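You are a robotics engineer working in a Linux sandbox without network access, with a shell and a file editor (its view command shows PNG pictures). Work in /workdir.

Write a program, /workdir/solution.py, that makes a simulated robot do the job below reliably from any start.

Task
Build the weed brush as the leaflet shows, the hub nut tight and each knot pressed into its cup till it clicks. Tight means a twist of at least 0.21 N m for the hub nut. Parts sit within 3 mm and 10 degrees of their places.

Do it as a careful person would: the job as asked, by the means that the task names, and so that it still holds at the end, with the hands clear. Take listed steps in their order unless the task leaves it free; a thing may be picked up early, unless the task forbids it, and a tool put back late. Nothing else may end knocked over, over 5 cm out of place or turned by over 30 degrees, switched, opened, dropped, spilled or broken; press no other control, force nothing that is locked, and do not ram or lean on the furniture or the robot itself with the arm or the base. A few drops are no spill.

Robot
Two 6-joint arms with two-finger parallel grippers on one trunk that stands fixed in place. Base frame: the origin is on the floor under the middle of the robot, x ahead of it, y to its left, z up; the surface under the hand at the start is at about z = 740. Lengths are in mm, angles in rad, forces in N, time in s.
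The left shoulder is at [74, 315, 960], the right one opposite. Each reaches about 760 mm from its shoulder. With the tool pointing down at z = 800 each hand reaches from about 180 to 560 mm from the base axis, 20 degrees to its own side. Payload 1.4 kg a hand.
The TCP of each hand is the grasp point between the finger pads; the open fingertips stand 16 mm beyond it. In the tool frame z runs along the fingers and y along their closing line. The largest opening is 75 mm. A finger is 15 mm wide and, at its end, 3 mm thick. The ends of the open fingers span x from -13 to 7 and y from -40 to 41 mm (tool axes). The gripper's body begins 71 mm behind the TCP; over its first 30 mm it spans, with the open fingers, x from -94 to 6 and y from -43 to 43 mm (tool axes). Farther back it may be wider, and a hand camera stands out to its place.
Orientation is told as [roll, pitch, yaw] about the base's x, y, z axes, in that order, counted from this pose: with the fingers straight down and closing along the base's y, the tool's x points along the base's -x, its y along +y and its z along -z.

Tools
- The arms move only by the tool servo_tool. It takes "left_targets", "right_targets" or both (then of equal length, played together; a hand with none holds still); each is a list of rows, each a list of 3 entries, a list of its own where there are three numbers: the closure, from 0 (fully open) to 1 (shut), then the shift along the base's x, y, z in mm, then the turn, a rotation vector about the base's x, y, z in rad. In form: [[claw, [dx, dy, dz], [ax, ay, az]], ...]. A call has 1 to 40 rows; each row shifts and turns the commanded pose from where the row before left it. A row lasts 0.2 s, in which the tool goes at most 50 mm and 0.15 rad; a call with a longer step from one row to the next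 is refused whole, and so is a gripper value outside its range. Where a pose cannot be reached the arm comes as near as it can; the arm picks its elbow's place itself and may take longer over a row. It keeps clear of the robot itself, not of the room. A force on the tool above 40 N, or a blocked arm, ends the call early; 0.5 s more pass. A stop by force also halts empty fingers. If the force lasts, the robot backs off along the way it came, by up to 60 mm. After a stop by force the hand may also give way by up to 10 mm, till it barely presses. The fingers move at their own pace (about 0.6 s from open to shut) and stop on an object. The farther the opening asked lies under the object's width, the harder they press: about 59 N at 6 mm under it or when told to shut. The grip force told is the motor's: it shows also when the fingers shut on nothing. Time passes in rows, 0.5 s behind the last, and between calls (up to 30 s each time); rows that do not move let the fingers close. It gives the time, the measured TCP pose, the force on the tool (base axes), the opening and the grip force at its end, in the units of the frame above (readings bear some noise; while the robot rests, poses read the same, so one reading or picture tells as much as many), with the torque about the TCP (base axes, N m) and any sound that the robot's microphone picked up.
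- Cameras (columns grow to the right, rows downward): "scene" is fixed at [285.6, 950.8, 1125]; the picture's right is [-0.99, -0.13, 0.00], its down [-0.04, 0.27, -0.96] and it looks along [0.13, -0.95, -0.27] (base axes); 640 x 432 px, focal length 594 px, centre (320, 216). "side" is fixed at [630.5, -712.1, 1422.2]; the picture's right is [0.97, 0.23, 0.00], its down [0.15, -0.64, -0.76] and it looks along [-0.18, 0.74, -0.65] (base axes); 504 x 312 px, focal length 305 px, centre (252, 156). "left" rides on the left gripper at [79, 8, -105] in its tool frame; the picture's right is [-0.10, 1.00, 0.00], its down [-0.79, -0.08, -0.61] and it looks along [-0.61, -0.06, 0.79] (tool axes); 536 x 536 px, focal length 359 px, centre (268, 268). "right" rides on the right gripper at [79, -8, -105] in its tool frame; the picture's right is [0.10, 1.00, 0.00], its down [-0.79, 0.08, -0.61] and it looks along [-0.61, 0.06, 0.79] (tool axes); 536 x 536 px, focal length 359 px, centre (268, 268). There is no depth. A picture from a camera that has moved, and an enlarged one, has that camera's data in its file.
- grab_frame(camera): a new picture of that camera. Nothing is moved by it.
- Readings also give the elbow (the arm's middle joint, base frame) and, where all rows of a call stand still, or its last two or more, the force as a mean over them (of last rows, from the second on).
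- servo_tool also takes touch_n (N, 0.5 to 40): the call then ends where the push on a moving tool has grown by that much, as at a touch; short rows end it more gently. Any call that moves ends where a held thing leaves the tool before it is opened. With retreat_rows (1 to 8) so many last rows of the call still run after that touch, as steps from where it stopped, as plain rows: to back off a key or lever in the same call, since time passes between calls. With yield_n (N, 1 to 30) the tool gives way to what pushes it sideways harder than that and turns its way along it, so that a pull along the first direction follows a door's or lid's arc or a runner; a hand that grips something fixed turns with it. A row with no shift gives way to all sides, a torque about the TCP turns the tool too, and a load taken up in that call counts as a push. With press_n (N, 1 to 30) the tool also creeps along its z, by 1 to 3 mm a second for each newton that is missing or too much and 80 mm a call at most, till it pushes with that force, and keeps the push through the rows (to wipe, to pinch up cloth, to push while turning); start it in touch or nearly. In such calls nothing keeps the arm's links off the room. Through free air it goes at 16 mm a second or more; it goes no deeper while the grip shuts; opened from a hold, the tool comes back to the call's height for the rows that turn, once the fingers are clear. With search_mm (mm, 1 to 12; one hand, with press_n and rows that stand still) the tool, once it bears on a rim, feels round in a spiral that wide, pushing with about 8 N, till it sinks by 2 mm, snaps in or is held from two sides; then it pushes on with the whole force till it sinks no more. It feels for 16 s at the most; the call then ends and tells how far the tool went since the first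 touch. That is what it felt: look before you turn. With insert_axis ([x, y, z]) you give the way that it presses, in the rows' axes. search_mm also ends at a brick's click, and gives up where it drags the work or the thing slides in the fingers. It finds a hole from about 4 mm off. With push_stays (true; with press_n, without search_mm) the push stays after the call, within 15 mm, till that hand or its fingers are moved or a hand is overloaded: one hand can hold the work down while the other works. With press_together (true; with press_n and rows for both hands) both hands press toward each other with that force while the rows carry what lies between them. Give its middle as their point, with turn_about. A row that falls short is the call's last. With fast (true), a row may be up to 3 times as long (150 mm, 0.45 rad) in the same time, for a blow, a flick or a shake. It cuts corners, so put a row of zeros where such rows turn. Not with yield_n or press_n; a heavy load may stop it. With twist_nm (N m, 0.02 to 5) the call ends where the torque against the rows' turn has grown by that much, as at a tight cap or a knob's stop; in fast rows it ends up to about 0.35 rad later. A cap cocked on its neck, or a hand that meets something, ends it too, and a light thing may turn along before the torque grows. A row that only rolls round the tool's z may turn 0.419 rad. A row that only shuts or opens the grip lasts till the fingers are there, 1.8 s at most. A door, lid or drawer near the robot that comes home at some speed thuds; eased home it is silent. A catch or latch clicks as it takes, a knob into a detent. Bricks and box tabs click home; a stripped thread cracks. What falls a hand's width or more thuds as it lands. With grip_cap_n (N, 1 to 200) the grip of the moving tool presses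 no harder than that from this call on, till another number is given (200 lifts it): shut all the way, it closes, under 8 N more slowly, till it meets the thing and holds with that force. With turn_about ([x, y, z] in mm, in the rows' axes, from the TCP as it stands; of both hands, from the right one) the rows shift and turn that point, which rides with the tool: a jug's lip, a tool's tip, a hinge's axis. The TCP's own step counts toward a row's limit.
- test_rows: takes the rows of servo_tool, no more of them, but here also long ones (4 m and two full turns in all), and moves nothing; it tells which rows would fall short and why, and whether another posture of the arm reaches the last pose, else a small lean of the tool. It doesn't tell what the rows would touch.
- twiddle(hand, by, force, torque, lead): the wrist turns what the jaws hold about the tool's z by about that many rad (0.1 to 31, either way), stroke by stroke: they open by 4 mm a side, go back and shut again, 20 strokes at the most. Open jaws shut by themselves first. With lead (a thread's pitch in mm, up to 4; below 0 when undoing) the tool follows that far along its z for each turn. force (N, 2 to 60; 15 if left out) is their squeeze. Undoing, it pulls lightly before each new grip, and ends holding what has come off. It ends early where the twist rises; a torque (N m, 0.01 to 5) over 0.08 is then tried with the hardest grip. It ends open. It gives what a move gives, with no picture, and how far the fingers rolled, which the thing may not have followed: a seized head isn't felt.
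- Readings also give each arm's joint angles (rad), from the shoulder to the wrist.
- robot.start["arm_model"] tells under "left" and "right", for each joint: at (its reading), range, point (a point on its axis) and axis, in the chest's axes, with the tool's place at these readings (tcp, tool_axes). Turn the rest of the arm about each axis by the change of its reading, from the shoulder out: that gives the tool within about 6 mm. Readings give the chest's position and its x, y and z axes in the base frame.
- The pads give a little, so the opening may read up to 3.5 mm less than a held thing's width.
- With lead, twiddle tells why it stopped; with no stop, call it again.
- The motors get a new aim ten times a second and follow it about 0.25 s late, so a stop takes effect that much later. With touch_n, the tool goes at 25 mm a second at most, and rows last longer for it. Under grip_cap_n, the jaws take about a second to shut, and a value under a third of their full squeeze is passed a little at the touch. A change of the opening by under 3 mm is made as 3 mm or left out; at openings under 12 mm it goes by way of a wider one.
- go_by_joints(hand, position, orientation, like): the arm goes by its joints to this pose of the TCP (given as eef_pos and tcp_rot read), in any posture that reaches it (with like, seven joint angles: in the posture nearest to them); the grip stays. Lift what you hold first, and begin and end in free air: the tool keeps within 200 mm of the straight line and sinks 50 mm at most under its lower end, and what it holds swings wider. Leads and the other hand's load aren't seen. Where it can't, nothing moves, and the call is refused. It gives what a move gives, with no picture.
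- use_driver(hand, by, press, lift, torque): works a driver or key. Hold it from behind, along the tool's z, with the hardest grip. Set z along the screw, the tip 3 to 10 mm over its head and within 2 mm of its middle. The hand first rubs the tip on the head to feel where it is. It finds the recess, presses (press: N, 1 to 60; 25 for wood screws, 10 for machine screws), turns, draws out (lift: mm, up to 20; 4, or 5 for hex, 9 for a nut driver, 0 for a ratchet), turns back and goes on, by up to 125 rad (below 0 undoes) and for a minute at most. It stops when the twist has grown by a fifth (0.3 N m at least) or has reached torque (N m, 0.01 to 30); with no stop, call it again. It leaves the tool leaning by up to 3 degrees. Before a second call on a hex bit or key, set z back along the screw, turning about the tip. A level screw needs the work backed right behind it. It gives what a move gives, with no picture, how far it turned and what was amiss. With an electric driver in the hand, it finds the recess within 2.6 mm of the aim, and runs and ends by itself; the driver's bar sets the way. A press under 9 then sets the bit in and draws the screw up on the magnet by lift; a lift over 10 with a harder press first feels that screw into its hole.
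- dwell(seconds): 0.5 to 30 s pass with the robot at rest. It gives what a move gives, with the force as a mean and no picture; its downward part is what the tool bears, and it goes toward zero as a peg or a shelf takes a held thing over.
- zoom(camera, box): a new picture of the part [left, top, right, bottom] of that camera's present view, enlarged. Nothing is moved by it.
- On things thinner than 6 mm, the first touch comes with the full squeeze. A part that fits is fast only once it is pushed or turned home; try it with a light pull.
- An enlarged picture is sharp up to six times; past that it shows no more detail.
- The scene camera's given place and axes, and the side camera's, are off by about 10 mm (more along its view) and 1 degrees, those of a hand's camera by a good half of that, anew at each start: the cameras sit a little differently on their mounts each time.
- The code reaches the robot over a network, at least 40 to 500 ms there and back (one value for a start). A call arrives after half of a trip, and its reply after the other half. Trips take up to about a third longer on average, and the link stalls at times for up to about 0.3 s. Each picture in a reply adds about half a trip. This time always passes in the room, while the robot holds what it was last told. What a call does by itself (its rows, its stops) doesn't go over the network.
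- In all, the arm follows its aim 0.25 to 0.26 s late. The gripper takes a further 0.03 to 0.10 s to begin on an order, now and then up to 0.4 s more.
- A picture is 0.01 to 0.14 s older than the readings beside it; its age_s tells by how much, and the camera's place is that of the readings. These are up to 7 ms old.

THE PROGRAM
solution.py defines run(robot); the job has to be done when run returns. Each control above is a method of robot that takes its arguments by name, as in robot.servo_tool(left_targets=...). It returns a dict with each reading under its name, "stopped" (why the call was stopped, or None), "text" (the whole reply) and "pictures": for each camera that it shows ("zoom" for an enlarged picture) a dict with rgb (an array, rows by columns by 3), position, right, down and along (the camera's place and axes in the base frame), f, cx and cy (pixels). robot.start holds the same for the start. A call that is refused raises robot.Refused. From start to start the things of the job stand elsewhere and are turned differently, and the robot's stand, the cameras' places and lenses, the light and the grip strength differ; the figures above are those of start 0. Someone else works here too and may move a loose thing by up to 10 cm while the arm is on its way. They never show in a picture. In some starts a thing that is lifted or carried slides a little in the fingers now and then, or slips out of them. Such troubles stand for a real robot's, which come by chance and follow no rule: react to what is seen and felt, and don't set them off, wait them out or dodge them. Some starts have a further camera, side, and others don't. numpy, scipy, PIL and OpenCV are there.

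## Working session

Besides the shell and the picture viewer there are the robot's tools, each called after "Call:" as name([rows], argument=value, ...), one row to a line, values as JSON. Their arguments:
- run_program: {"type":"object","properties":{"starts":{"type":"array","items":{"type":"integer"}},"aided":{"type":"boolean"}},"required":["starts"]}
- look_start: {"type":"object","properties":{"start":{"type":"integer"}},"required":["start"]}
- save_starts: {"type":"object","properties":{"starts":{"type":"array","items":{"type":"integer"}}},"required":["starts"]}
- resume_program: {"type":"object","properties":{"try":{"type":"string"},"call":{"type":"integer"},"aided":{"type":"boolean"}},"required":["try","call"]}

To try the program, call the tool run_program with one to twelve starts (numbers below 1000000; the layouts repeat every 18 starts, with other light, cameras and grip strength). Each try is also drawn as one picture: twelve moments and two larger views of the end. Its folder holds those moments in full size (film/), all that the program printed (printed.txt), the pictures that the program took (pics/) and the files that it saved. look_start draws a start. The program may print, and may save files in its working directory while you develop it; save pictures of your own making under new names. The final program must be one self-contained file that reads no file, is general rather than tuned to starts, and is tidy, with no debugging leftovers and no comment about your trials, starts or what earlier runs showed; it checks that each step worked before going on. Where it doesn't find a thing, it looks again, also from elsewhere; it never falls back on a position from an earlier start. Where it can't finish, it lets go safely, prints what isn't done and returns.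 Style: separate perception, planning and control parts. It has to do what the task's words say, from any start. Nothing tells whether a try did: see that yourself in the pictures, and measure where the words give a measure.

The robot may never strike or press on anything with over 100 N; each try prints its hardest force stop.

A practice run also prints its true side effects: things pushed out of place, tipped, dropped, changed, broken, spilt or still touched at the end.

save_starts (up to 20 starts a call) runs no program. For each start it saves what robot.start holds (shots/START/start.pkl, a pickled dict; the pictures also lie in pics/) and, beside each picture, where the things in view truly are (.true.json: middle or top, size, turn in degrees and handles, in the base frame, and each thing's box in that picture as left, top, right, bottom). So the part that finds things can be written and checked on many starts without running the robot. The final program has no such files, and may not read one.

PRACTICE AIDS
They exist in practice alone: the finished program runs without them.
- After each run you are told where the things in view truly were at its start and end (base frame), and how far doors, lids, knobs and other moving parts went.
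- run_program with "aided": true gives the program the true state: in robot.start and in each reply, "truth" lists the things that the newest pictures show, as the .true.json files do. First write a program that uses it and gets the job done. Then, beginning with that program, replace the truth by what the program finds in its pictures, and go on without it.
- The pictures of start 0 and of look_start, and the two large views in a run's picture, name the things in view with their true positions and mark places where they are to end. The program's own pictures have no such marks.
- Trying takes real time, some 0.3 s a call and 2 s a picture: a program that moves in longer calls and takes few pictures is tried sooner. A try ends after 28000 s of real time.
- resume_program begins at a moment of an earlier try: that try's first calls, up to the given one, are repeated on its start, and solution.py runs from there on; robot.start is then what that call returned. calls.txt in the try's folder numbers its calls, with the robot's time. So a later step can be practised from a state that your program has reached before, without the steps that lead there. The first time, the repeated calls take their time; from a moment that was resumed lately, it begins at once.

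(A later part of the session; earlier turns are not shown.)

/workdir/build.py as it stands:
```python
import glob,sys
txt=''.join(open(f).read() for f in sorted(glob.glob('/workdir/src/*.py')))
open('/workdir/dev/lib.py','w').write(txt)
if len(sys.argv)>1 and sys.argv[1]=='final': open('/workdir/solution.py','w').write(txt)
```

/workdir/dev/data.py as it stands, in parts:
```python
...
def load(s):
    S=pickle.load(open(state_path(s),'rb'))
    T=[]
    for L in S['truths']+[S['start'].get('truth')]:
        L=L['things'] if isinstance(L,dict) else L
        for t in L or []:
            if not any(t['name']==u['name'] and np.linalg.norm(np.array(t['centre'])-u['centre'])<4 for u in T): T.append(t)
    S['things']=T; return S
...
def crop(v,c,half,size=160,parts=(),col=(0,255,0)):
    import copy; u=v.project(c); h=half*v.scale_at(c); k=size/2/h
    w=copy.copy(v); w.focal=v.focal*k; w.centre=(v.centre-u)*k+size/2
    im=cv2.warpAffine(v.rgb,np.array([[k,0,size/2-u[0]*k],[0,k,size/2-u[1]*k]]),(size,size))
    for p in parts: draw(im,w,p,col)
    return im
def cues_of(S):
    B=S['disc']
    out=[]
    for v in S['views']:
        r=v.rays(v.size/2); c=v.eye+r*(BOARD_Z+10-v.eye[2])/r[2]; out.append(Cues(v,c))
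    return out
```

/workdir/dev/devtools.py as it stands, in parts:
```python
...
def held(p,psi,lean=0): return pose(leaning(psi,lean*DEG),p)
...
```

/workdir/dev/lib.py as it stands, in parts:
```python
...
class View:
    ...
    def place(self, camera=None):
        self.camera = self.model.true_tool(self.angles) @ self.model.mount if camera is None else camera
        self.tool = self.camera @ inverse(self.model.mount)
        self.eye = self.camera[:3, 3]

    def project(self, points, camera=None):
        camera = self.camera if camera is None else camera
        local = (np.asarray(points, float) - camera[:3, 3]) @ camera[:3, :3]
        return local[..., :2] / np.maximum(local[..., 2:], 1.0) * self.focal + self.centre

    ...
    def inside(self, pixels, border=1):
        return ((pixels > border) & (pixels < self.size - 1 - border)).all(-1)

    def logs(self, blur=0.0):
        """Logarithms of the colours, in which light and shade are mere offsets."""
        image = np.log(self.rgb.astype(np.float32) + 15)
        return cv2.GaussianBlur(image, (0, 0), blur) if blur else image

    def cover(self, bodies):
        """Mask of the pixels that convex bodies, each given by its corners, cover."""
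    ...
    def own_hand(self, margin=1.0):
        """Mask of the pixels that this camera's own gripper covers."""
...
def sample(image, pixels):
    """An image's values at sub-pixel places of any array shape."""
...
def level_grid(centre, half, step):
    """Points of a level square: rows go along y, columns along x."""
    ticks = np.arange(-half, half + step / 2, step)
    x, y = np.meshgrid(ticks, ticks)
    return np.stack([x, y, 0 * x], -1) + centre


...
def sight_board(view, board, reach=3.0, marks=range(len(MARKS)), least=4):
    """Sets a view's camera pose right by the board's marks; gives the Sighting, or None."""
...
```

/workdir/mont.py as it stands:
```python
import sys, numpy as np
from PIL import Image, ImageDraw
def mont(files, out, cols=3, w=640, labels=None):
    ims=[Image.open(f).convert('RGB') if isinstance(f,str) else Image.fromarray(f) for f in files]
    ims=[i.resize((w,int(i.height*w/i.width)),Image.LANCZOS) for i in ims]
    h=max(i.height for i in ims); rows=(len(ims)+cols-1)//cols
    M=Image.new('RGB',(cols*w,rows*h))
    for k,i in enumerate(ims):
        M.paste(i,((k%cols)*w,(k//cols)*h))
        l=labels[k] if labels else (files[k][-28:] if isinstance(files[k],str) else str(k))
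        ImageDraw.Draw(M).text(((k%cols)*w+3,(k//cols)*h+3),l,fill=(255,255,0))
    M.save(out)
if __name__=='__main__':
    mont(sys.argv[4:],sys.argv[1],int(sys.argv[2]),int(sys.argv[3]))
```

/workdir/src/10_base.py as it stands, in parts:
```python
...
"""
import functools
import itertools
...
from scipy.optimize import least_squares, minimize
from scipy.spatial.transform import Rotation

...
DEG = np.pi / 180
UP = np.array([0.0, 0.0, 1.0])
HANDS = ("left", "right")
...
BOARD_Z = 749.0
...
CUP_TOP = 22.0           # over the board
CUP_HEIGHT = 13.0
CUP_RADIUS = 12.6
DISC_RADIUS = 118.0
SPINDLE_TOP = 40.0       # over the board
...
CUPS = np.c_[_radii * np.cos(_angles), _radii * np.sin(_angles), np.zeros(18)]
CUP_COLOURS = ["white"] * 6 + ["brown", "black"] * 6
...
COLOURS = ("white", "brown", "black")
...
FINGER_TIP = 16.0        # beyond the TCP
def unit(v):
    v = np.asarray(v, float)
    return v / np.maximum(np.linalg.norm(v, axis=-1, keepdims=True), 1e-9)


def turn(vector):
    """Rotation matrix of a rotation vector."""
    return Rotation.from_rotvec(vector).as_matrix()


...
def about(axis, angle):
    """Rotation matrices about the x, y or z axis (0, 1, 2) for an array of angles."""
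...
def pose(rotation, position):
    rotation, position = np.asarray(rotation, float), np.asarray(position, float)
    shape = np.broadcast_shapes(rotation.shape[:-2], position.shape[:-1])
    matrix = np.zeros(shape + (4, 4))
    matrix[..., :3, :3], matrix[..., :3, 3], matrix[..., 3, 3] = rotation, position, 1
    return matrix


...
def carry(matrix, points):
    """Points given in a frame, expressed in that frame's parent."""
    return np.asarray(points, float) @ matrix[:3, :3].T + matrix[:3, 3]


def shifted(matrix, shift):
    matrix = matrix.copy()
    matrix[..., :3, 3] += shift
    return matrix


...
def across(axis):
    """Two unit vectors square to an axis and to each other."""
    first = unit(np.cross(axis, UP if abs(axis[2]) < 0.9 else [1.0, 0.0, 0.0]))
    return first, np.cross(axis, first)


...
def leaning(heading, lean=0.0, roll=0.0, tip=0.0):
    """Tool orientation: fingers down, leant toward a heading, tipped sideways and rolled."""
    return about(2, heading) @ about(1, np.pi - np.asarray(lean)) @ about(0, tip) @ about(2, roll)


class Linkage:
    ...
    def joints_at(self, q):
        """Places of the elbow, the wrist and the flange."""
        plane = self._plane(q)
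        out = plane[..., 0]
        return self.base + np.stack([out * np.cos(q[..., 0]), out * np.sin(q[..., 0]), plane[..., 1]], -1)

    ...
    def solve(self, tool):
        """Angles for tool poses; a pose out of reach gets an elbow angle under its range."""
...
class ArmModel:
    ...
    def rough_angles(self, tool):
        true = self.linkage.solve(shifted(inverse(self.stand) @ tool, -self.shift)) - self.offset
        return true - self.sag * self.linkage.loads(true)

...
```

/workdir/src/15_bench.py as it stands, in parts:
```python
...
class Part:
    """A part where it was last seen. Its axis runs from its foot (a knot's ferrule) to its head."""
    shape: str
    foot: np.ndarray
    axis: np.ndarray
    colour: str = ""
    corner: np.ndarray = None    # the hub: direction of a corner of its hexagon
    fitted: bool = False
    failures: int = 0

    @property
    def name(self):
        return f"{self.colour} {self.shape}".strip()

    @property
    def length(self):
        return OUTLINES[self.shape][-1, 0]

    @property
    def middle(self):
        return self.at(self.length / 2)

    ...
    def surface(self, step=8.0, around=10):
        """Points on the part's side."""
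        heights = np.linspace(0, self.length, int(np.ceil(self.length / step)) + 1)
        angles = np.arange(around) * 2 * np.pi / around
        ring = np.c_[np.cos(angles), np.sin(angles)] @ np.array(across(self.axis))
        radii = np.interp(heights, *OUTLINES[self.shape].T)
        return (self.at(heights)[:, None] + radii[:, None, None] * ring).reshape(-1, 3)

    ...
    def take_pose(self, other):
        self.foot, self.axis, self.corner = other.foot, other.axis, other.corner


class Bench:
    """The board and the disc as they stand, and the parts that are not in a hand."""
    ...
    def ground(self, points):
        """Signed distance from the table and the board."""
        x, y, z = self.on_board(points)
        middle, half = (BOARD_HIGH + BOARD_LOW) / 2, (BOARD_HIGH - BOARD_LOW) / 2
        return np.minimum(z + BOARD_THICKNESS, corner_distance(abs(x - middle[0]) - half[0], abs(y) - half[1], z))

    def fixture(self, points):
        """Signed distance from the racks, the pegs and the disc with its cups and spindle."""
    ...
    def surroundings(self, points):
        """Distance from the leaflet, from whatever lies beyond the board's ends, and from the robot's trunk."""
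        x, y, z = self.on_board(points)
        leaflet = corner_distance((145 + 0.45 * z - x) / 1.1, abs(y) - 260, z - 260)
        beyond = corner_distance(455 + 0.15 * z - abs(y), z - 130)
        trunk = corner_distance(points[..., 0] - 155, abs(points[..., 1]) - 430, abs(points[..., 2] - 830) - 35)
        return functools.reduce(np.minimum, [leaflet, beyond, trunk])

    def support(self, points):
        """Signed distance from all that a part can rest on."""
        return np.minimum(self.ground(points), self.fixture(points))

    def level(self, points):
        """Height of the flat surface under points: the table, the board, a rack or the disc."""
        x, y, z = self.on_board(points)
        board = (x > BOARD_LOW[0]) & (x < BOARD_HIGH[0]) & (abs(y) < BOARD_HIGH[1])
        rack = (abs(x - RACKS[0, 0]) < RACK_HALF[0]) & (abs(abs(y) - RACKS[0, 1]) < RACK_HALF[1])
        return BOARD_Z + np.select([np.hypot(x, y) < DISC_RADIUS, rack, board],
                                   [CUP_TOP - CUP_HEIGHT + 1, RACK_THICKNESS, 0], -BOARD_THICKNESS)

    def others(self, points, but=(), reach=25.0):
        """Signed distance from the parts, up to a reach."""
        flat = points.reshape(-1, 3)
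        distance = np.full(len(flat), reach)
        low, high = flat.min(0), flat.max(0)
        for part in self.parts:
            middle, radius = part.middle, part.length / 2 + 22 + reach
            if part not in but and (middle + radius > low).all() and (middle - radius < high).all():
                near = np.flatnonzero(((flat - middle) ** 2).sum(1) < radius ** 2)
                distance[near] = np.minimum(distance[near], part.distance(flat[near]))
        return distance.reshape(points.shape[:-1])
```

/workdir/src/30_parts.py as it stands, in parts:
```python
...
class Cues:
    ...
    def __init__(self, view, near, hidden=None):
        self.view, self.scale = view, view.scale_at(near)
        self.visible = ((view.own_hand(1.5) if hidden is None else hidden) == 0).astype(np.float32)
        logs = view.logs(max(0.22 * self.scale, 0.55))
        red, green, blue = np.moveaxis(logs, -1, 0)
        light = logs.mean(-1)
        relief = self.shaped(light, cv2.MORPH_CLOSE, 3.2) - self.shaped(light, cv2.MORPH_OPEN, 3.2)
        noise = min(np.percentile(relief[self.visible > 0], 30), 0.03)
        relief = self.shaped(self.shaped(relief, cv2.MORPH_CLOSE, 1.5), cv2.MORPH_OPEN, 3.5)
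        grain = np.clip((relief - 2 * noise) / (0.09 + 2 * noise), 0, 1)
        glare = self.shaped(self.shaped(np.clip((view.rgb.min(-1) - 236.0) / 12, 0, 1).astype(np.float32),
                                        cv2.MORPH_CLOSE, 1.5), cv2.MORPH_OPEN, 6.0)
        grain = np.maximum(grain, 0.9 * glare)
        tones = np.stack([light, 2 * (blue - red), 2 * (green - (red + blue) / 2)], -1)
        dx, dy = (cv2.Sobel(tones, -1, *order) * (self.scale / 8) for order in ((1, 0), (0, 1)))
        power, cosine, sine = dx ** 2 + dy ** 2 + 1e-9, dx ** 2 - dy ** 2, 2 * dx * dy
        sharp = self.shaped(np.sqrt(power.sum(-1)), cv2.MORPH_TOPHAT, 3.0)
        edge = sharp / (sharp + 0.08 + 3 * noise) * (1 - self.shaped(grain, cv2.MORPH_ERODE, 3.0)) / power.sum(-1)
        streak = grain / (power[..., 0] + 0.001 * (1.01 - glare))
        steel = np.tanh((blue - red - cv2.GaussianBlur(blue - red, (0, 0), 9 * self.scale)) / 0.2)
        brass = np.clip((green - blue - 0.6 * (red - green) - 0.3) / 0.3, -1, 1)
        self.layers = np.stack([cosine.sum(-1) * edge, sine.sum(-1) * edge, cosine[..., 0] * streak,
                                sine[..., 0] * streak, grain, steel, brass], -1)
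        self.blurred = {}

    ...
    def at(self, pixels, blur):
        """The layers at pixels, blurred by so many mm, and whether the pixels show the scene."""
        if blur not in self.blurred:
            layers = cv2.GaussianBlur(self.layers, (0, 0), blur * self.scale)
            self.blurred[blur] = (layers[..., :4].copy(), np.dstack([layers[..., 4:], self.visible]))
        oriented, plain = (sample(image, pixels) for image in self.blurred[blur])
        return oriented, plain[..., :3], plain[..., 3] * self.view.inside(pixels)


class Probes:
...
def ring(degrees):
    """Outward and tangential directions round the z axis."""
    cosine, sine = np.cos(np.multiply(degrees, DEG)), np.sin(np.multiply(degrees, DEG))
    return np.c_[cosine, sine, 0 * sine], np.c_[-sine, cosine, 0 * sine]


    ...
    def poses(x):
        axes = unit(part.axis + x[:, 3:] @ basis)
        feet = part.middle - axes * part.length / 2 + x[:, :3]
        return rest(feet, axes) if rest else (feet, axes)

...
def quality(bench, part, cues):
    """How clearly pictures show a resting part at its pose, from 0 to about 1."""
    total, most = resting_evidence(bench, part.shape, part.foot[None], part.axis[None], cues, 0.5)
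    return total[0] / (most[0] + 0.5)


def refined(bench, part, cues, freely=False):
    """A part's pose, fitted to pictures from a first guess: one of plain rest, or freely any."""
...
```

View /workdir/tmp/a.png

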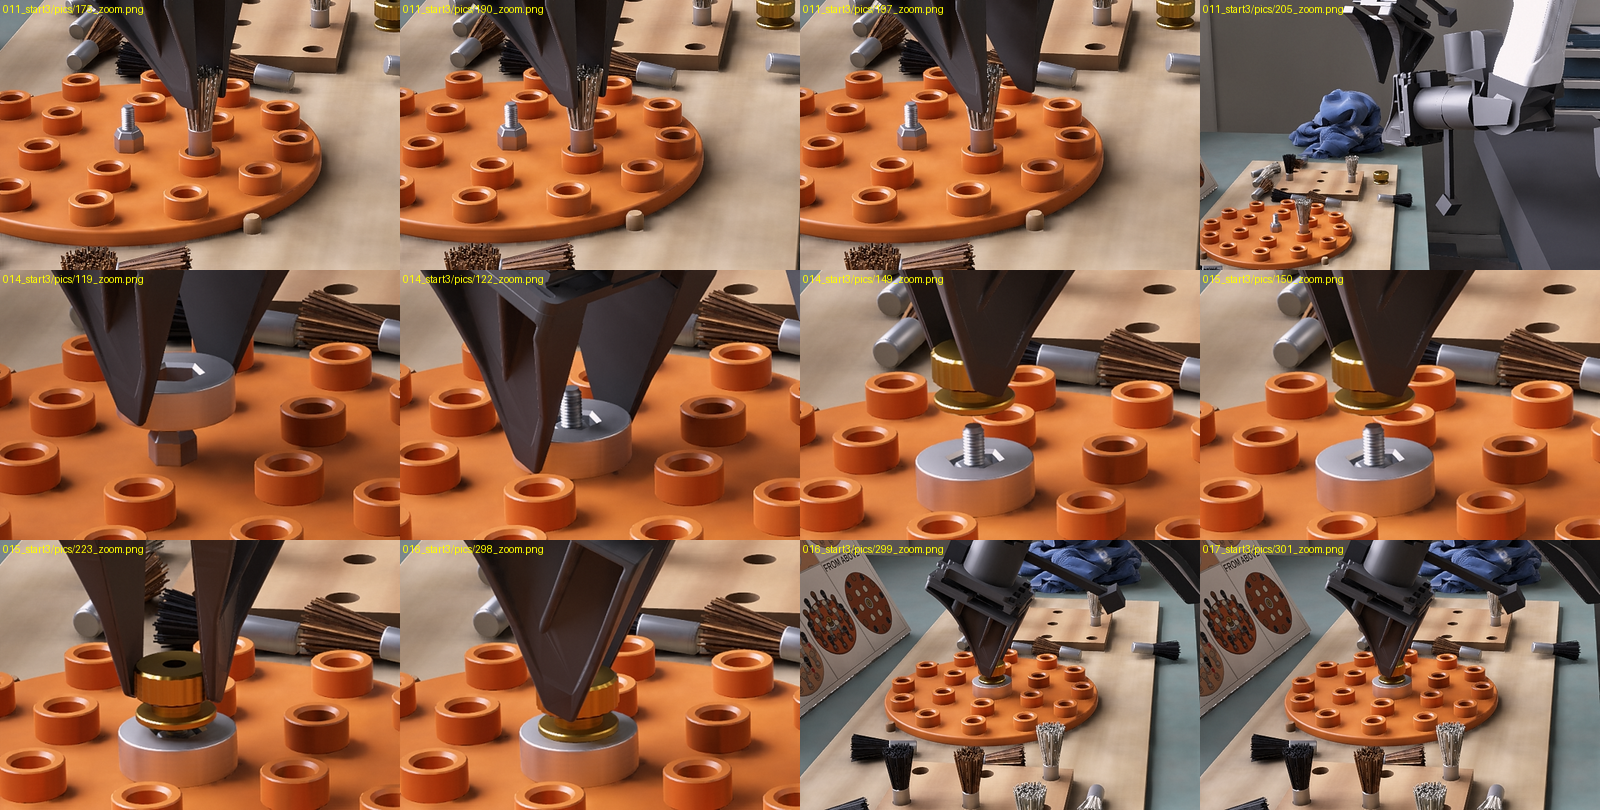

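```bash
cd /workdir && cat > src/45_grips.py <<'EOF'


# ---- the hand as a solid -------------------------------------------------------------

def finger_points():
    """Points on a finger's two faces, with y counted from its pad."""
    levels, back, inner, outer = [-70, -48, -14, 16], [-94, -56, -28, -5], [2, 2, 0.7, 0], [24, 23, 8.5, 3]
    points = []
    for z in (16, 11, 5, -2, -10, -19, -28, -38, -48, -59):
        start = np.interp(z, levels, back)
        for x in np.linspace(start, 6, int(np.clip(2.6 - start / 11, 3, 6))):
            points += [[x, np.interp(z, levels, face), z] for face in (inner, outer)]
    return np.array(points)


FINGER_POINTS = finger_points()
TIP_CORNERS = np.array(list(itertools.product((-5.0, 6.0), (0.0, 3.0), [FINGER_TIP])))
# Balls (x, y, z, radius) that fill the gripper's body, its motor and the camera's bar.
BODY_BALLS = np.array([[x, y, -86, 20] for x in np.linspace(-81, -7, 4) for y in (-30, 0, 30)]
                      + [[-44, 0, z, 35] for z in (-115, -140)] + [[x, 0, -123, 14] for x in (0, 20, 40, 60)])


def paired(points, opening):
    """Points of one finger, on both fingers at an opening."""
    points = points + [0, opening / 2, 0]
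    return np.r_[points, points * [1, -1, 1]]


def hand_balls(model, opening):
    """The hand in its tool frame, as balls."""
    fingers = paired(FINGER_POINTS, opening)
    camera = carry(model.told_mount, [0, 0, -20])
    return np.r_[np.c_[fingers, np.zeros(len(fingers))], BODY_BALLS, [[*camera, 23]]]


def part_balls(part):
    points = part.surface()
    return np.c_[points, np.zeros(len(points))]


def placed(tools, balls):
    """Balls given in the tool frame, at tool poses."""
    centres = balls[:, :3] @ np.swapaxes(tools[..., :3, :3], -1, -2) + tools[..., None, :3, 3]
    return np.concatenate([centres, np.broadcast_to(balls[:, 3:], centres.shape[:-1] + (1,))], -1)


def arm_balls(model, tools):
    """The forearm and the wrist at tool poses, as balls."""
    elbow, wrist, flange = model.linkage.joints_at(model.linkage.solve(tools))
    centres = np.stack([elbow + share * (wrist - elbow) for share in (0.25, 0.5, 0.75, 1)] + [flange], -2)
    return np.concatenate([centres, np.full(centres.shape[:-1] + (1,), 50.0)], -1)


def limb_balls(model, tools, balls):
    return np.concatenate([placed(tools, balls), arm_balls(model, tools)], -2)


def gap_between(first, second):
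    """The least distance between two sets of balls."""
    return (cdist(first[:, :3], second[:, :3]) - first[:, 3:] - second[:, 3]).min()


def room(bench, balls, but=(), floor=True):
    """For sets of balls: the least distance to what is fixed, and to loose parts; both up to 25 mm."""
    centres, radii = balls[..., :3], balls[..., 3]
    fixed, loose = np.full((2,) + radii.shape, 25.0)
    low = centres[..., 2] - radii < BOARD_Z + 100
    if low.any():
        points, spare = centres[low], radii[low]
        standing = [part for part in bench.parts if part.fitted]
        fixed[low] = np.minimum(bench.support(points) if floor else bench.fixture(points),
                                bench.others(points, [part for part in standing if part not in but], 75)) - spare
        loose[low] = bench.others(points, [part for part in bench.parts if part not in [*but, *standing]], 75) - spare
    some = np.s_[..., ::3, :]
    around = np.minimum((bench.surroundings(centres[some]) - radii[..., ::3]).min(-1),
                        (bench.surroundings(centres[..., -24:, :]) - radii[..., -24:]).min(-1))
    return np.minimum(np.minimum(fixed.min(-1), around - 4), 25), np.minimum(loose.min(-1), 25)


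def backed(tools, distance):
    """Tool poses drawn back along the fingers."""
    return shifted(tools, -distance * tools[..., :3, 2])


# ---- grips ---------------------------------------------------------------------------

@dataclass(frozen=True)
class Seat:
    """A place to hold a part by: its height over the foot, its width, and the spot on the pads that meets it."""
    height: float
    width: float
    pad: tuple


FERRULE = Seat(11.5, 14.0, (-1, 0, 9.5))
HEAD = Seat(52.0, 24.5, (0, 0, 7))
HUB_RIM = Seat(8.5, 44.0, (0, 0, 10))
NUT_HEAD = Seat(15.0, 30.0, (0, 0, 10))
LEANS = np.arange(5, 51, 5) * DEG
SIDE_ON = np.r_[np.arange(-140, -44, 7.5), np.arange(50, 146, 7.5)] * DEG
APPROACH = 65.0


@dataclass
class Grip:
    """A way for a hand to take a part. The angle is that between the part's axis and the way back along the fingers."""
    hand: str
    seat: Seat
    angle: float
    tool: np.ndarray
    opening: float
    cost: float


def grip_poses(part, seat, spins, angles):
    """Tool poses with the pads on a seat, spun about the part's axis and leant from it."""
    rotation = np.column_stack([*across(part.axis), part.axis]) @ leaning(spins, angles)
    return pose(rotation, part.at(seat.height) - rotation @ seat.pad)


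def shortfall(value, wanted):
    return np.maximum(wanted - value, 0)


def posture_cost(model, tools):
    """How awkward tool poses are for an arm; infinite out of reach."""
    angles = model.rough_angles(tools)
    slack = model.linkage.slack(angles) / DEG
    cost = 0.02 * shortfall(slack, 10) ** 2 + (angles[..., 4] / (45 * DEG)) ** 2 + 0.4 * (angles[..., 5] / (90 * DEG)) ** 2
    return np.where(slack > 1.5, cost, np.inf)


def crowding_cost(fixed, loose):
    """How tight a place is; infinite where the hand would hit something."""
    cost = 0.25 * shortfall(fixed, 5) ** 2 + 0.12 * shortfall(loose, 5) ** 2
    return np.where((fixed > 0.5) & (loose > -4), cost, np.inf)


def lifted_clear(bench, tools, seat, opening):
    """How far tool poses must rise for the fingertips to clear the ground, shut, and nearly to clear it, open."""
    gaps = [bench.ground(placed(tools, np.c_[paired(TIP_CORNERS, width), np.zeros(8)])[..., :3]).min(-1) - wanted
            for width, wanted in ((seat.width, 0.8), (opening, -1.2))]
    return shortfall(np.minimum(*gaps), 0)


def ways_to_pick(bench, model, part, seat, angles, extra=None):
    """A hand's grips on a resting part, the best first. extra gives further costs for tool poses and their angles."""
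    spins, angles = (grid.ravel() for grid in np.meshgrid(np.arange(0, 360, 5) * DEG, angles))
    tools = grip_poses(part, seat, spins, angles)
    cost = posture_cost(model, tools) + np.where(tools[:, 2, 2] < -0.55, 2.5 * tools[:, 2, 1] ** 2, np.inf)
    keep = np.isfinite(cost)
    tools, angles, cost = tools[keep], angles[keep], cost[keep]
    if extra and len(tools):
        cost = cost + extra(tools, angles)
    keep = np.argsort(cost)[:min(np.isfinite(cost).sum(), 400)]
    tools, angles, cost = tools[keep], angles[keep], cost[keep]
    grips = []
    for gap in (6.0, 4.0, 2.5) if len(tools) else ():
        opening = seat.width + 2 * gap
        rise = lifted_clear(bench, tools, seat, opening)
        raised = shifted(tools, rise[:, None] * UP)
        balls = hand_balls(model, opening)
        base = cost + 0.12 * (6 - gap) ** 2 + np.where(rise < 5.5, 0.2 * shortfall(1.0, rise) ** 2, np.inf)
        crowding = crowding_cost(*room(bench, placed(raised, balls), [part], floor=False))
        for index in np.argsort(base + crowding)[:min(np.isfinite(base + crowding).sum(), 12)]:
            way = np.array([backed(raised[index], distance) for distance in (0, 8, 18, 30, 45, APPROACH)]
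                           + [shifted(raised[index], 20 * UP)])
            limb = limb_balls(model, way, balls)
            fixed, loose = room(bench, limb, [part], floor=False)
            fixed = min(fixed.min(), room(bench, limb[:1, 2 * len(FINGER_POINTS):], [part])[0][0])
            total = base[index] + crowding_cost(fixed, loose.min())
            if np.isfinite(total + posture_cost(model, way).max()):
                grips.append(Grip(model.hand, seat, angles[index], raised[index], opening, float(total)))
        if grips and min(grip.cost for grip in grips) < cost[0] + 0.5:
            break
    return sorted(grips, key=lambda grip: grip.cost)


def placing_costs(bench, model, tools, width, rise):
    """The cost of setting a part down at tool poses, from so far above, and of letting go."""
    cost = posture_cost(model, tools) + 0.5 * posture_cost(model, shifted(tools, rise * UP))
    keep = np.isfinite(cost)
    if keep.any():
        way = np.stack([tools[keep], backed(tools[keep], 25)])
        fixed, loose = room(bench, placed(way, hand_balls(model, width + 10)))
        cost[keep] += crowding_cost(fixed.min(0), loose.min(0) - 2)
    return cost


def lean_costs(bench, model, goal, seat):
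    """For each of the leans, the cost of setting a part down at its goal with that grip."""
    spins, angles = np.meshgrid(np.arange(0, 360, 5) * DEG, LEANS)
    costs = placing_costs(bench, model, grip_poses(goal, seat, spins, angles), seat.width, 25)
    return costs.min(1) + ((LEANS - 15 * DEG) / (25 * DEG)) ** 2


def aligning(held, goal, spins):
    """Tool poses that bring a part, given in the tool frame, to its goal, spun about the axis."""
    frames = [np.column_stack([first, np.cross(part.axis, first), part.axis]) for part in (goal, held)
              for first in [across(part.axis)[0] if held.corner is None else unit(part.corner)]]
    rotation = frames[0] @ about(2, spins) @ frames[1].T
    return pose(rotation, goal.foot - rotation @ held.foot)


def fitting_spins(held):
    return np.arange(0, 360, 3 if held.corner is None else 60) * DEG


def best_placing(bench, model, held, goal, width, rise):
    """The best tool pose for setting a held part down at its goal, or None."""
    tools = aligning(held, goal, fitting_spins(held))
    costs = placing_costs(bench, model, tools, width, rise)
    return tools[costs.argmin()] if np.isfinite(costs.min()) else None


# ---- which knot goes where, by which hands --------------------------------------------

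def other_hand(name):
    return HANDS[name == HANDS[0]]


@dataclass
class Errand:
    """A knot's way to a cup: the first grip, then the seats by which the hands take it from each other in turn."""
    knot: Part
    cup: int
    grip: Grip
    passes: tuple
    leans: np.ndarray    # the costs of the leans for the last hand
    cost: float


def seated_knot(bench, cup):
    return Part("knot", carry(bench.disc, CUPS[cup]) - CUP_DEPTH * UP, UP)


def errands_for(bench, models, knot, cup, leans, picks):
    """The ways to bring one knot to one cup; picks keeps the grips that do not depend on the cup."""
    for name, model in models.items():
        own, other = leans[name], leans[other_hand(name)]
        if knot.axis[2] > 0.5 and np.isfinite(own.min()):
            grips = ways_to_pick(bench, model, knot, HEAD, LEANS, lambda _, angles: own[np.searchsorted(LEANS, angles)])
            if grips:
                yield Errand(knot, cup, grips[0], (), own, grips[0].cost)
                continue
        for seat, passes, last in ((FERRULE, (HEAD,), other), (HEAD, (FERRULE, HEAD), own)):
            if np.isfinite(last.min()):
                if (knot, name, seat) not in picks:
                    picks[knot, name, seat] = ways_to_pick(bench, model, knot, seat, pick_angles(knot, seat))
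                for grip in picks[knot, name, seat][:1]:
                    yield Errand(knot, cup, grip, passes, last, grip.cost + last.min() + 2.5 * len(passes) - 1.5)


def pick_angles(knot, seat):
    return LEANS if seat is HEAD and knot.axis[2] > 0.8 else SIDE_ON


def next_errand(bench, models, knots, cups):
    """The best errand to the hardest of some cups that can be served, or None."""
    leans = {cup: {name: lean_costs(bench, model, seated_knot(bench, cup), HEAD) for name, model in models.items()}
             for cup in cups}
    picks, best = {}, None
    for cup in sorted(cups, key=lambda cup: -sum(min(costs.min(), 12) for costs in leans[cup].values())):
        for knot in knots:
            for errand in errands_for(bench, models, knot, cup, leans[cup], picks):
                errand.cost += 3 * knot.failures
                if best is None or errand.cost < best.cost:
                    best = errand
        if best:
            return best
    return None
EOF
python3 - <<'EOF'
p='/workdir/src/10_base.py'; s=open(p).read()
s=s.replace("from scipy.spatial.transform import Rotation","from scipy.spatial.distance import cdist\nfrom scipy.spatial.transform import Rotation")
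s=s.replace("CUP_HEIGHT = 13.0\n","CUP_HEIGHT = 13.0\nCUP_DEPTH = 11.5\n")
open(p,'w').write(s)
p='/workdir/src/15_bench.py'; s=open(p).read()
s=s.replace('''    def others(self, points, but=(), reach=25.0):
        """Signed distance from the parts, up to a reach."""''','''    def others(self, points, parts=None, reach=25.0):
        """Signed distance from some or all of the parts, up to a reach."""''')
s=s.replace("for part in self.parts:\n            middle, radius","for part in self.parts if parts is None else parts:\n            middle, radius").replace("if part not in but and (middle","if (middle")
s=s.replace("    failures: int = 0\n","    failures: int = 0\n    tones: tuple = ()            # a knot: its colour against the wood's, in each picture\n")
open(p,'w').write(s)
p='/workdir/src/30_parts.py'; s=open(p).read()
s+='''

# Redness and lightness of the bristles against the wood, as logarithms.
TONES = {"white": (-0.2, -0.02), "brown": (0.3, -0.73), "black": (-0.33, -1.15)}


def note_colour(bench, knot, cues):
    """Adds what pictures show of a knot's colour to what was seen of it before."""
    bristles = knot.at(np.linspace(52 if knot.axis[2] > 0.7 else 38, 58, 5))[:, None] + 4 * ring(np.arange(0, 360, 60))[0]
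    wood = knot.middle + np.concatenate([radius * ring(np.arange(0, 360, 10))[0] for radius in (28, 40, 55, 75)])
    wood[:, 2] = bench.level(wood)
    wood = wood[(wood[:, 2] >= BOARD_Z) & (np.linalg.norm(wood - bench.disc[:3, 3], axis=1) > DISC_RADIUS + 8)]
    for cue in cues:
        own, reference = cue.colours_at(bristles.reshape(-1, 3)), cue.colours_at(wood)
        if len(own) > 25 and len(reference) > 15:
            red, green, blue = np.median(own, 0) - np.median(reference, 0)
            knot.tones += ((red - blue, (red + green + blue) / 3),)
    if knot.tones:
        tone = np.median(knot.tones, 0)
        knot.colour = min(TONES, key=lambda colour: np.linalg.norm((tone - TONES[colour]) / (0.14, 0.2)))
'''
s=s.replace('''        oriented, plain = (sample(image, pixels) for image in self.blurred[blur])
        return oriented, plain[..., :3], plain[..., 3] * self.view.inside(pixels)
''','''        return *(sample(image, pixels) for image in self.blurred[blur]), self.shows(pixels)

    def shows(self, pixels):
        return sample(self.visible, pixels) * self.view.inside(pixels)

    def colours_at(self, points):
        pixels = self.view.project(points)
        return sample(self.logs, pixels)[self.shows(pixels) > 0.5] if len(points) else points

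    def behind(self, parts):
        """These cues without what parts cover."""
        rest = copy.copy(self)
        rest.visible = self.visible * (self.view.cover([part.surface(61) for part in parts]) == 0)
        return rest
''').replace("np.dstack([layers[..., 4:], self.visible])","layers[..., 4:].copy()")
s=s.replace("        logs = view.logs(max(0.22 * self.scale, 0.55))\n","        self.logs = logs = view.logs(max(0.22 * self.scale, 0.55))\n")
open(p,'w').write(s)
p='/workdir/src/10_base.py'; s=open(p).read()
s=s.replace("import functools","import copy\nimport functools"); open(p,'w').write(s)
EOF
python3 build.py; cat > tmp/benches.py <<'EOF'
import sys; sys.path.insert(0,'/workdir/dev')
from data import *
from collections import Counter
for s in range(18,36):
    S=load(s); b=Bench(S['disc']); C=cues_of(S); X=pickle.load(open(f'tmp/others{s}.pkl','rb')); K=pickle.load(open(f'tmp/knots{s}.pkl','rb'))[:18]
    for k in K: k.tones=(); note_colour(b,k,C)
    h=X['hub'][0]
    if h.score<1: h2=refined(b,refined(b,h,C,True),C,True); print('hub',quality(b,h2,C),h2.middle,h2.axis,[t['centre'] for t in S['things'] if 'hub'==t['name'][-3:]]); h=h2
    b.parts=[h,X['nut'][0]]+K
    print(s,dict(Counter(k.colour for k in K)),end='; ')
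    pickle.dump((S['models'],b),open(f'tmp/bench{s}.pkl','wb'))
EOF
./py tmp/benches.py
cat > tmp/plan.py <<'EOF'
import sys; sys.path.insert(0,'/workdir/dev')
from data import *
from multiprocessing import Pool
def one(s):
    M,b=pickle.load(open(f'tmp/bench{s}.pkl','rb')); t=time.process_time(); out=[]
    b.parts=b.parts[2:]+[Part('hub',b.disc[:3,3]-12.5*UP,UP,fitted=True),Part('nut',b.disc[:3,3]+2.5*UP,UP,fitted=True)]
    for col in COLOURS:
        cups=[i for i in range(18) if CUP_COLOURS[i]==col]
        while cups:
            e=next_errand(b,M,[k for k in b.parts if k.colour==col and not k.fitted],cups)
            if e is None: out.append(f'NONE {col} {cups} '+str([k.middle.round() for k in b.parts if k.colour==col and not k.fitted])); break
            out.append('%d%s%d/%d:%.0f'%(e.cup,e.grip.hand[0],len(e.passes),LEANS[e.leans.argmin()]/DEG if e.passes else e.grip.angle/DEG,e.cost))
            e.knot.take_pose(seated_knot(b,e.cup)); e.knot.fitted=True; cups.remove(e.cup)
    print(s,'t=%.0f'%(time.process_time()-t),*out,flush=True)
if __name__=='__main__':
    with Pool(2) as p: p.map(one,[int(a) for a in sys.argv[1:]] or range(18,36),1)
EOF
OMP_NUM_THREADS=1 ./py tmp/plan.py 18 19 28 34
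```

```text
18 {'brown': 6, 'white': 6, 'black': 6}; 19 {'brown': 6, 'black': 6, 'white': 6}; 20 {'brown': 6, 'black': 6, 'white': 6}; 21 {'brown': 6, 'white': 6, 'black': 6}; 22 {'black': 6, 'white': 6, 'brown': 6}; 23 {'brown': 6, 'black': 6, 'white': 6}; hub 1.549345111297552 [270.93 192.62 757.76] [-0.37  0.    0.93] [[270.0, 192.0, 755.0]]
24 {'brown': 6, 'black': 6, 'white': 6}; 25 {'black': 6, 'white': 6, 'brown': 6}; 26 {'black': 6, 'brown': 6, 'white': 6}; 27 {'white': 6, 'black': 6, 'brown': 6}; 28 {'white': 6, 'black': 6, 'brown': 6}; 29 {'black': 6, 'white': 6, 'brown': 6}; 30 {'white': 6, 'black': 6, 'brown': 6}; 31 {'brown': 6, 'black': 6, 'white': 6}; 32 {'white': 6, 'brown': 6, 'black': 6}; hub 1.4788396449047976 [270.5  135.8  756.96] [-0.39 -0.02  0.92] [[270.0, 136.0, 755.0]]
33 {'white': 6, 'brown': 6, 'black': 6}; hub 1.1917888273211095 [197.34  38.29 755.29] [-0.2  -0.25  0.95] [[199.0, 39.0, 754.0]]
34 {'brown': 6, 'black': 6, 'white': 6}; 35 {'black': 5, 'white': 6, 'brown': 6, '': 1}; 18 t=17 0l0/20:0 5l0/25:0 1r0/29:0 2l1/20:1 4r1/20:2 3r1/14:4 6l0/35:1 8l0/14:0 16l1/20:1 10r1/14:1 14l1/14:1 12r2/14:4 7l0/25:0 17r0/29:0 9l0/14:0 15l1/14:1 13r1/14:1 11r1/14:2
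19 t=19 0l0/25:0 1r0/29:0 5r1/25:2 4l1/14:2 2l1/14:1 3l1/14:3 6l0/29:0 8r0/40:1 16l1/20:1 10r1/14:1 14l1/14:1 NONE brown [12] [array([ 466., -131.,  759.])] 7l0/25:0 17l0/35:1 9r1/14:1 15l1/14:1 11r1/14:1 13r1/14:1
34 t=10 4r0/25:0 5r0/29:0 3r0/14:0 0r0/29:0 2r1/29:2 1r1/25:6 16r0/35:1 14l1/14:1 6r1/40:2 12l1/14:1 8r2/25:4 10r1/14:11 17r0/40:1 15r0/29:0 13l1/14:1 7r1/29:7 11r1/20:8 NONE black [9] [array([ 774., -150.,  759.])]
28 t=16 0l0/35:1 5l0/40:1 1l0/20:0 4l1/25:1 2r1/14:3 3r1/20:3 6l0/45:2 8r1/29:1 16r0/29:0 10l1/35:2 14l1/14:3 12r2/14:4 17l1/40:2 7r1/40:2 9r1/20:2 15l1/20:2 11r1/14:2 13l1/14:2
```

```bash
cd /workdir && export OMP_NUM_THREADS=1; ./py tmp/plan.py 20 21 22 23 24 25 26 27 29 30 31 32 33 35 | sed -E 's/ [0-9]+[lr][012]\/-?[0-9]+:[0-4]\b//g'; cat > tmp/top.py <<'EOF'
import sys; sys.path.insert(0,'/workdir/dev')
from data import *
def top(b,M=None,sc=1.0):
    im=np.full((int(720*sc),int(1000*sc),3),255,np.uint8)
    P=lambda p:(np.stack([500-p[...,1],860-p[...,0]],-1)*sc).astype(np.int32)
    def poly(p,c): cv2.polylines(im,[P(p)],True,c,1,cv2.LINE_AA)
    rect=lambda lo,hi:carry(b.board,np.array([[lo[0],lo[1],0],[hi[0],lo[1],0],[hi[0],hi[1],0],[lo[0],hi[1],0]]))
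    poly(rect(BOARD_LOW,BOARD_HIGH),(0,0,0))
    for r in RACKS: poly(rect(r[:2]-RACK_HALF,r[:2]+RACK_HALF),(0,0,0))
    R=ring(np.arange(0,360,5))[0]; poly(b.disc[:3,3]+118*R,(255,120,0))
    for i,c in enumerate(carry(b.disc,CUPS)): poly(c+12*R,(255,120,0)); cv2.putText(im,str(i),tuple(P(c).tolist()),0,.35,(0,0,0))
    for y in (300,-300):
        for r in (500,600,660): poly(np.array([60,y,0])+r*R,(200,200,255))
    for k in b.parts:
        cv2.fillConvexPoly(im,cv2.convexHull(P(k.surface()[30:] if k.shape=='knot' else k.surface())),{'white':(0,160,255),'brown':(160,80,0),'black':(0,0,0),'':(0,200,0)}[k.colour])
        if k.shape=='knot' and k.axis[2]<.7: cv2.fillConvexPoly(im,cv2.convexHull(P(k.surface()[:40])),(150,150,150))
    return im
if __name__=='__main__':
    mont.mont([top(pickle.load(open(f'tmp/bench{s}.pkl','rb'))[1]) for s in sys.argv[1:]],'tmp/a.png',2,800,labels=sys.argv[1:])
EOF
./py tmp/top.py 19 34 28 22
```

```text
21 t=18 14l2/20:8 NONE brown [12] [array([469., 197., 759.])]
20 t=25 1r2/14:5 2l1/14:7
22 t=28 3l2/14:8 13r1/14:5
23 t=25 2l1/14:7
24 t=23 3l2/14:6 14r1/14:5
25 t=19 12r2/14:8 13l2/14:5
27 t=20 14l2/20:8 12l2/14:14
26 t=25 14r2/14:10
29 t=22
30 t=24
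31 t=20
32 t=25 4l1/14:7 13l1/14:6
33 t=23 3l2/14:7
35 t=21 NONE black [13] []
```

View /workdir/tmp/a.png

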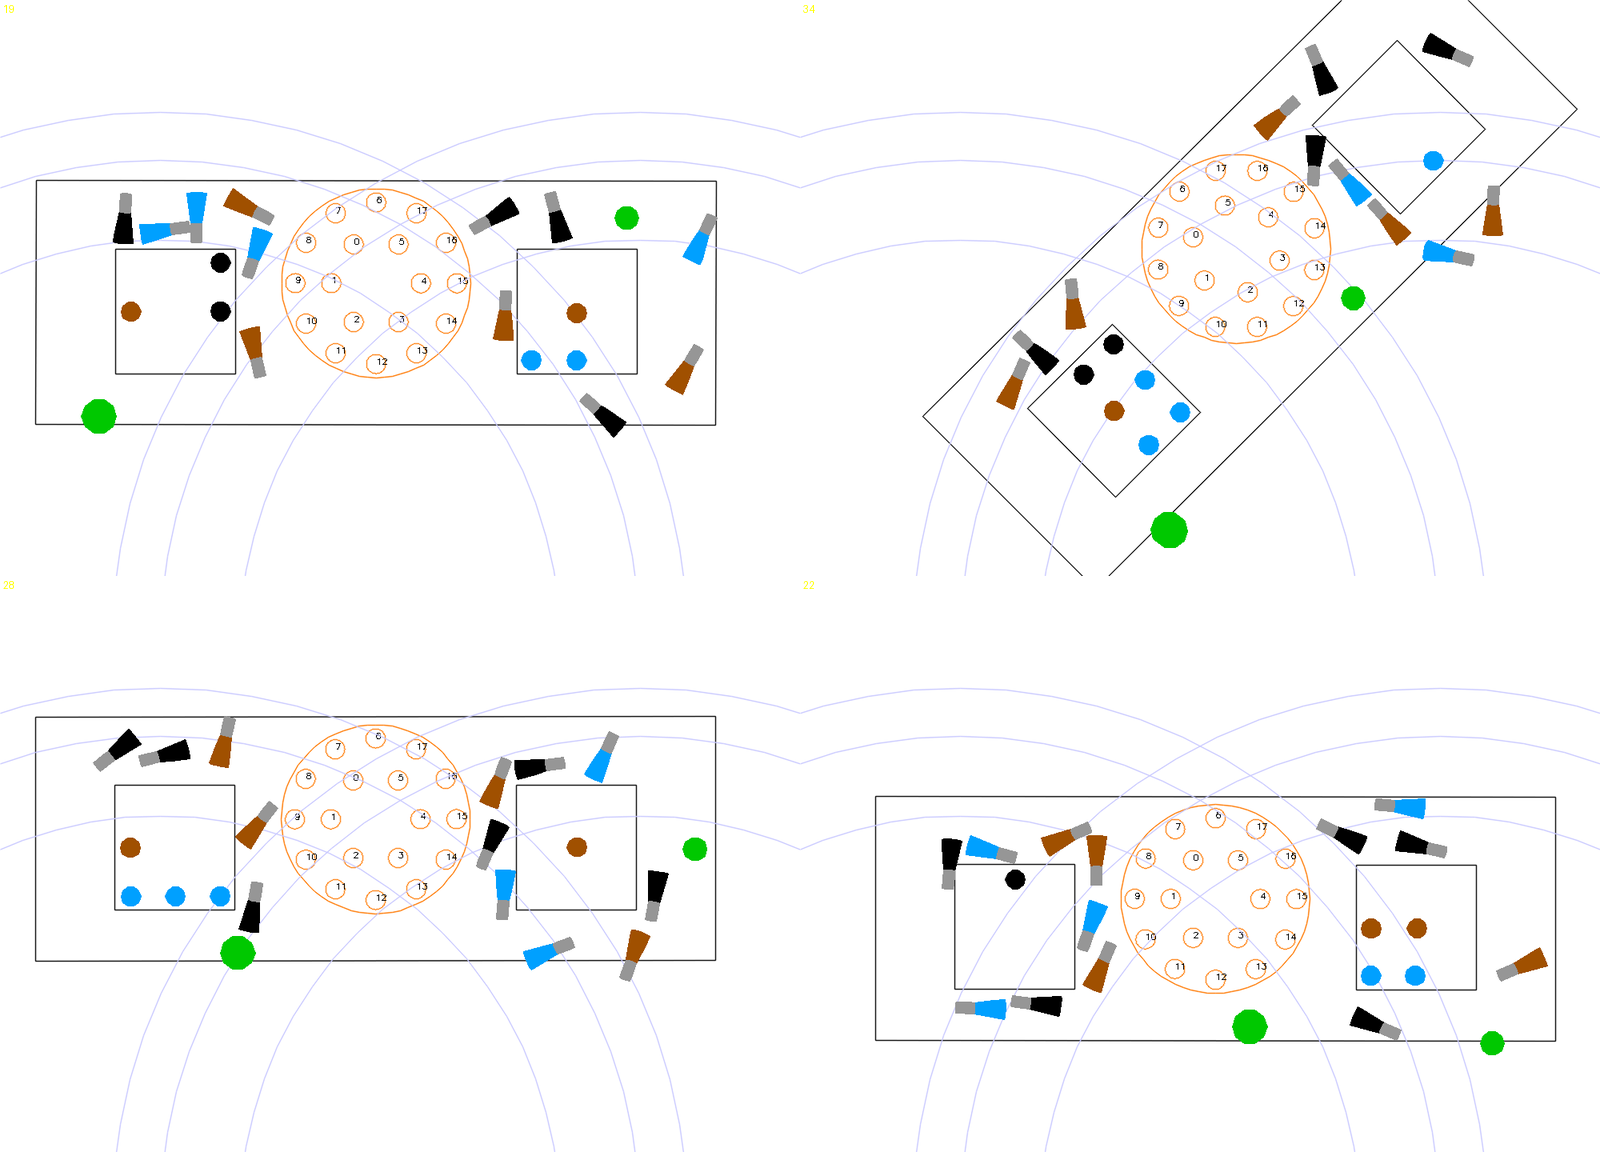

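```bash
cd /workdir && cat > tmp/t.py <<'EOF'
import sys; sys.path.insert(0,'/workdir/dev')
from data import *
ims=[]
for s,side in ((22,1),(28,-1),(19,-1),(21,1),(18,1),(30,-1)):
    S=load(s); B=S['disc']; st=0.4
    g=level_grid(np.array([-35.4,side*251,RACK_THICKNESS-CUP_TOP]),106,st); W=carry(B,g)
    acc=[]
    for sg in S['sightings']:
        v=sg.view
        if v not in S['views'] or (sg.marks>=18).sum()<3: continue
        v.place(); sight_board(v,B)
        u=v.project(W); ok=v.inside(u)&(sample(v.own_hand(3),u)==0)
        im=sample(v.rgb,u).astype(float); im*=150/np.median(im[ok]) if ok.any() else 1; im[~ok]=np.nan; acc.append(im)
    import warnings; warnings.simplefilter('ignore')
    im=np.nan_to_num(np.nanmedian(acc,0)).clip(0,255).astype(np.uint8)
    c=106/st
    for sx in (1,-1):
        for t in np.arange(-70,71,20):
            cv2.circle(im,(int(c+sx*78/st),int(c+t/st)),1,(0,255,0),-1); cv2.circle(im,(int(c+t/st),int(c+sx*75/st)),1,(0,255,0),-1)
    ims.append(im)
mont.mont(ims,'tmp/a.png',3,531)
EOF
./py tmp/t.py
```

```text
(no output)
```

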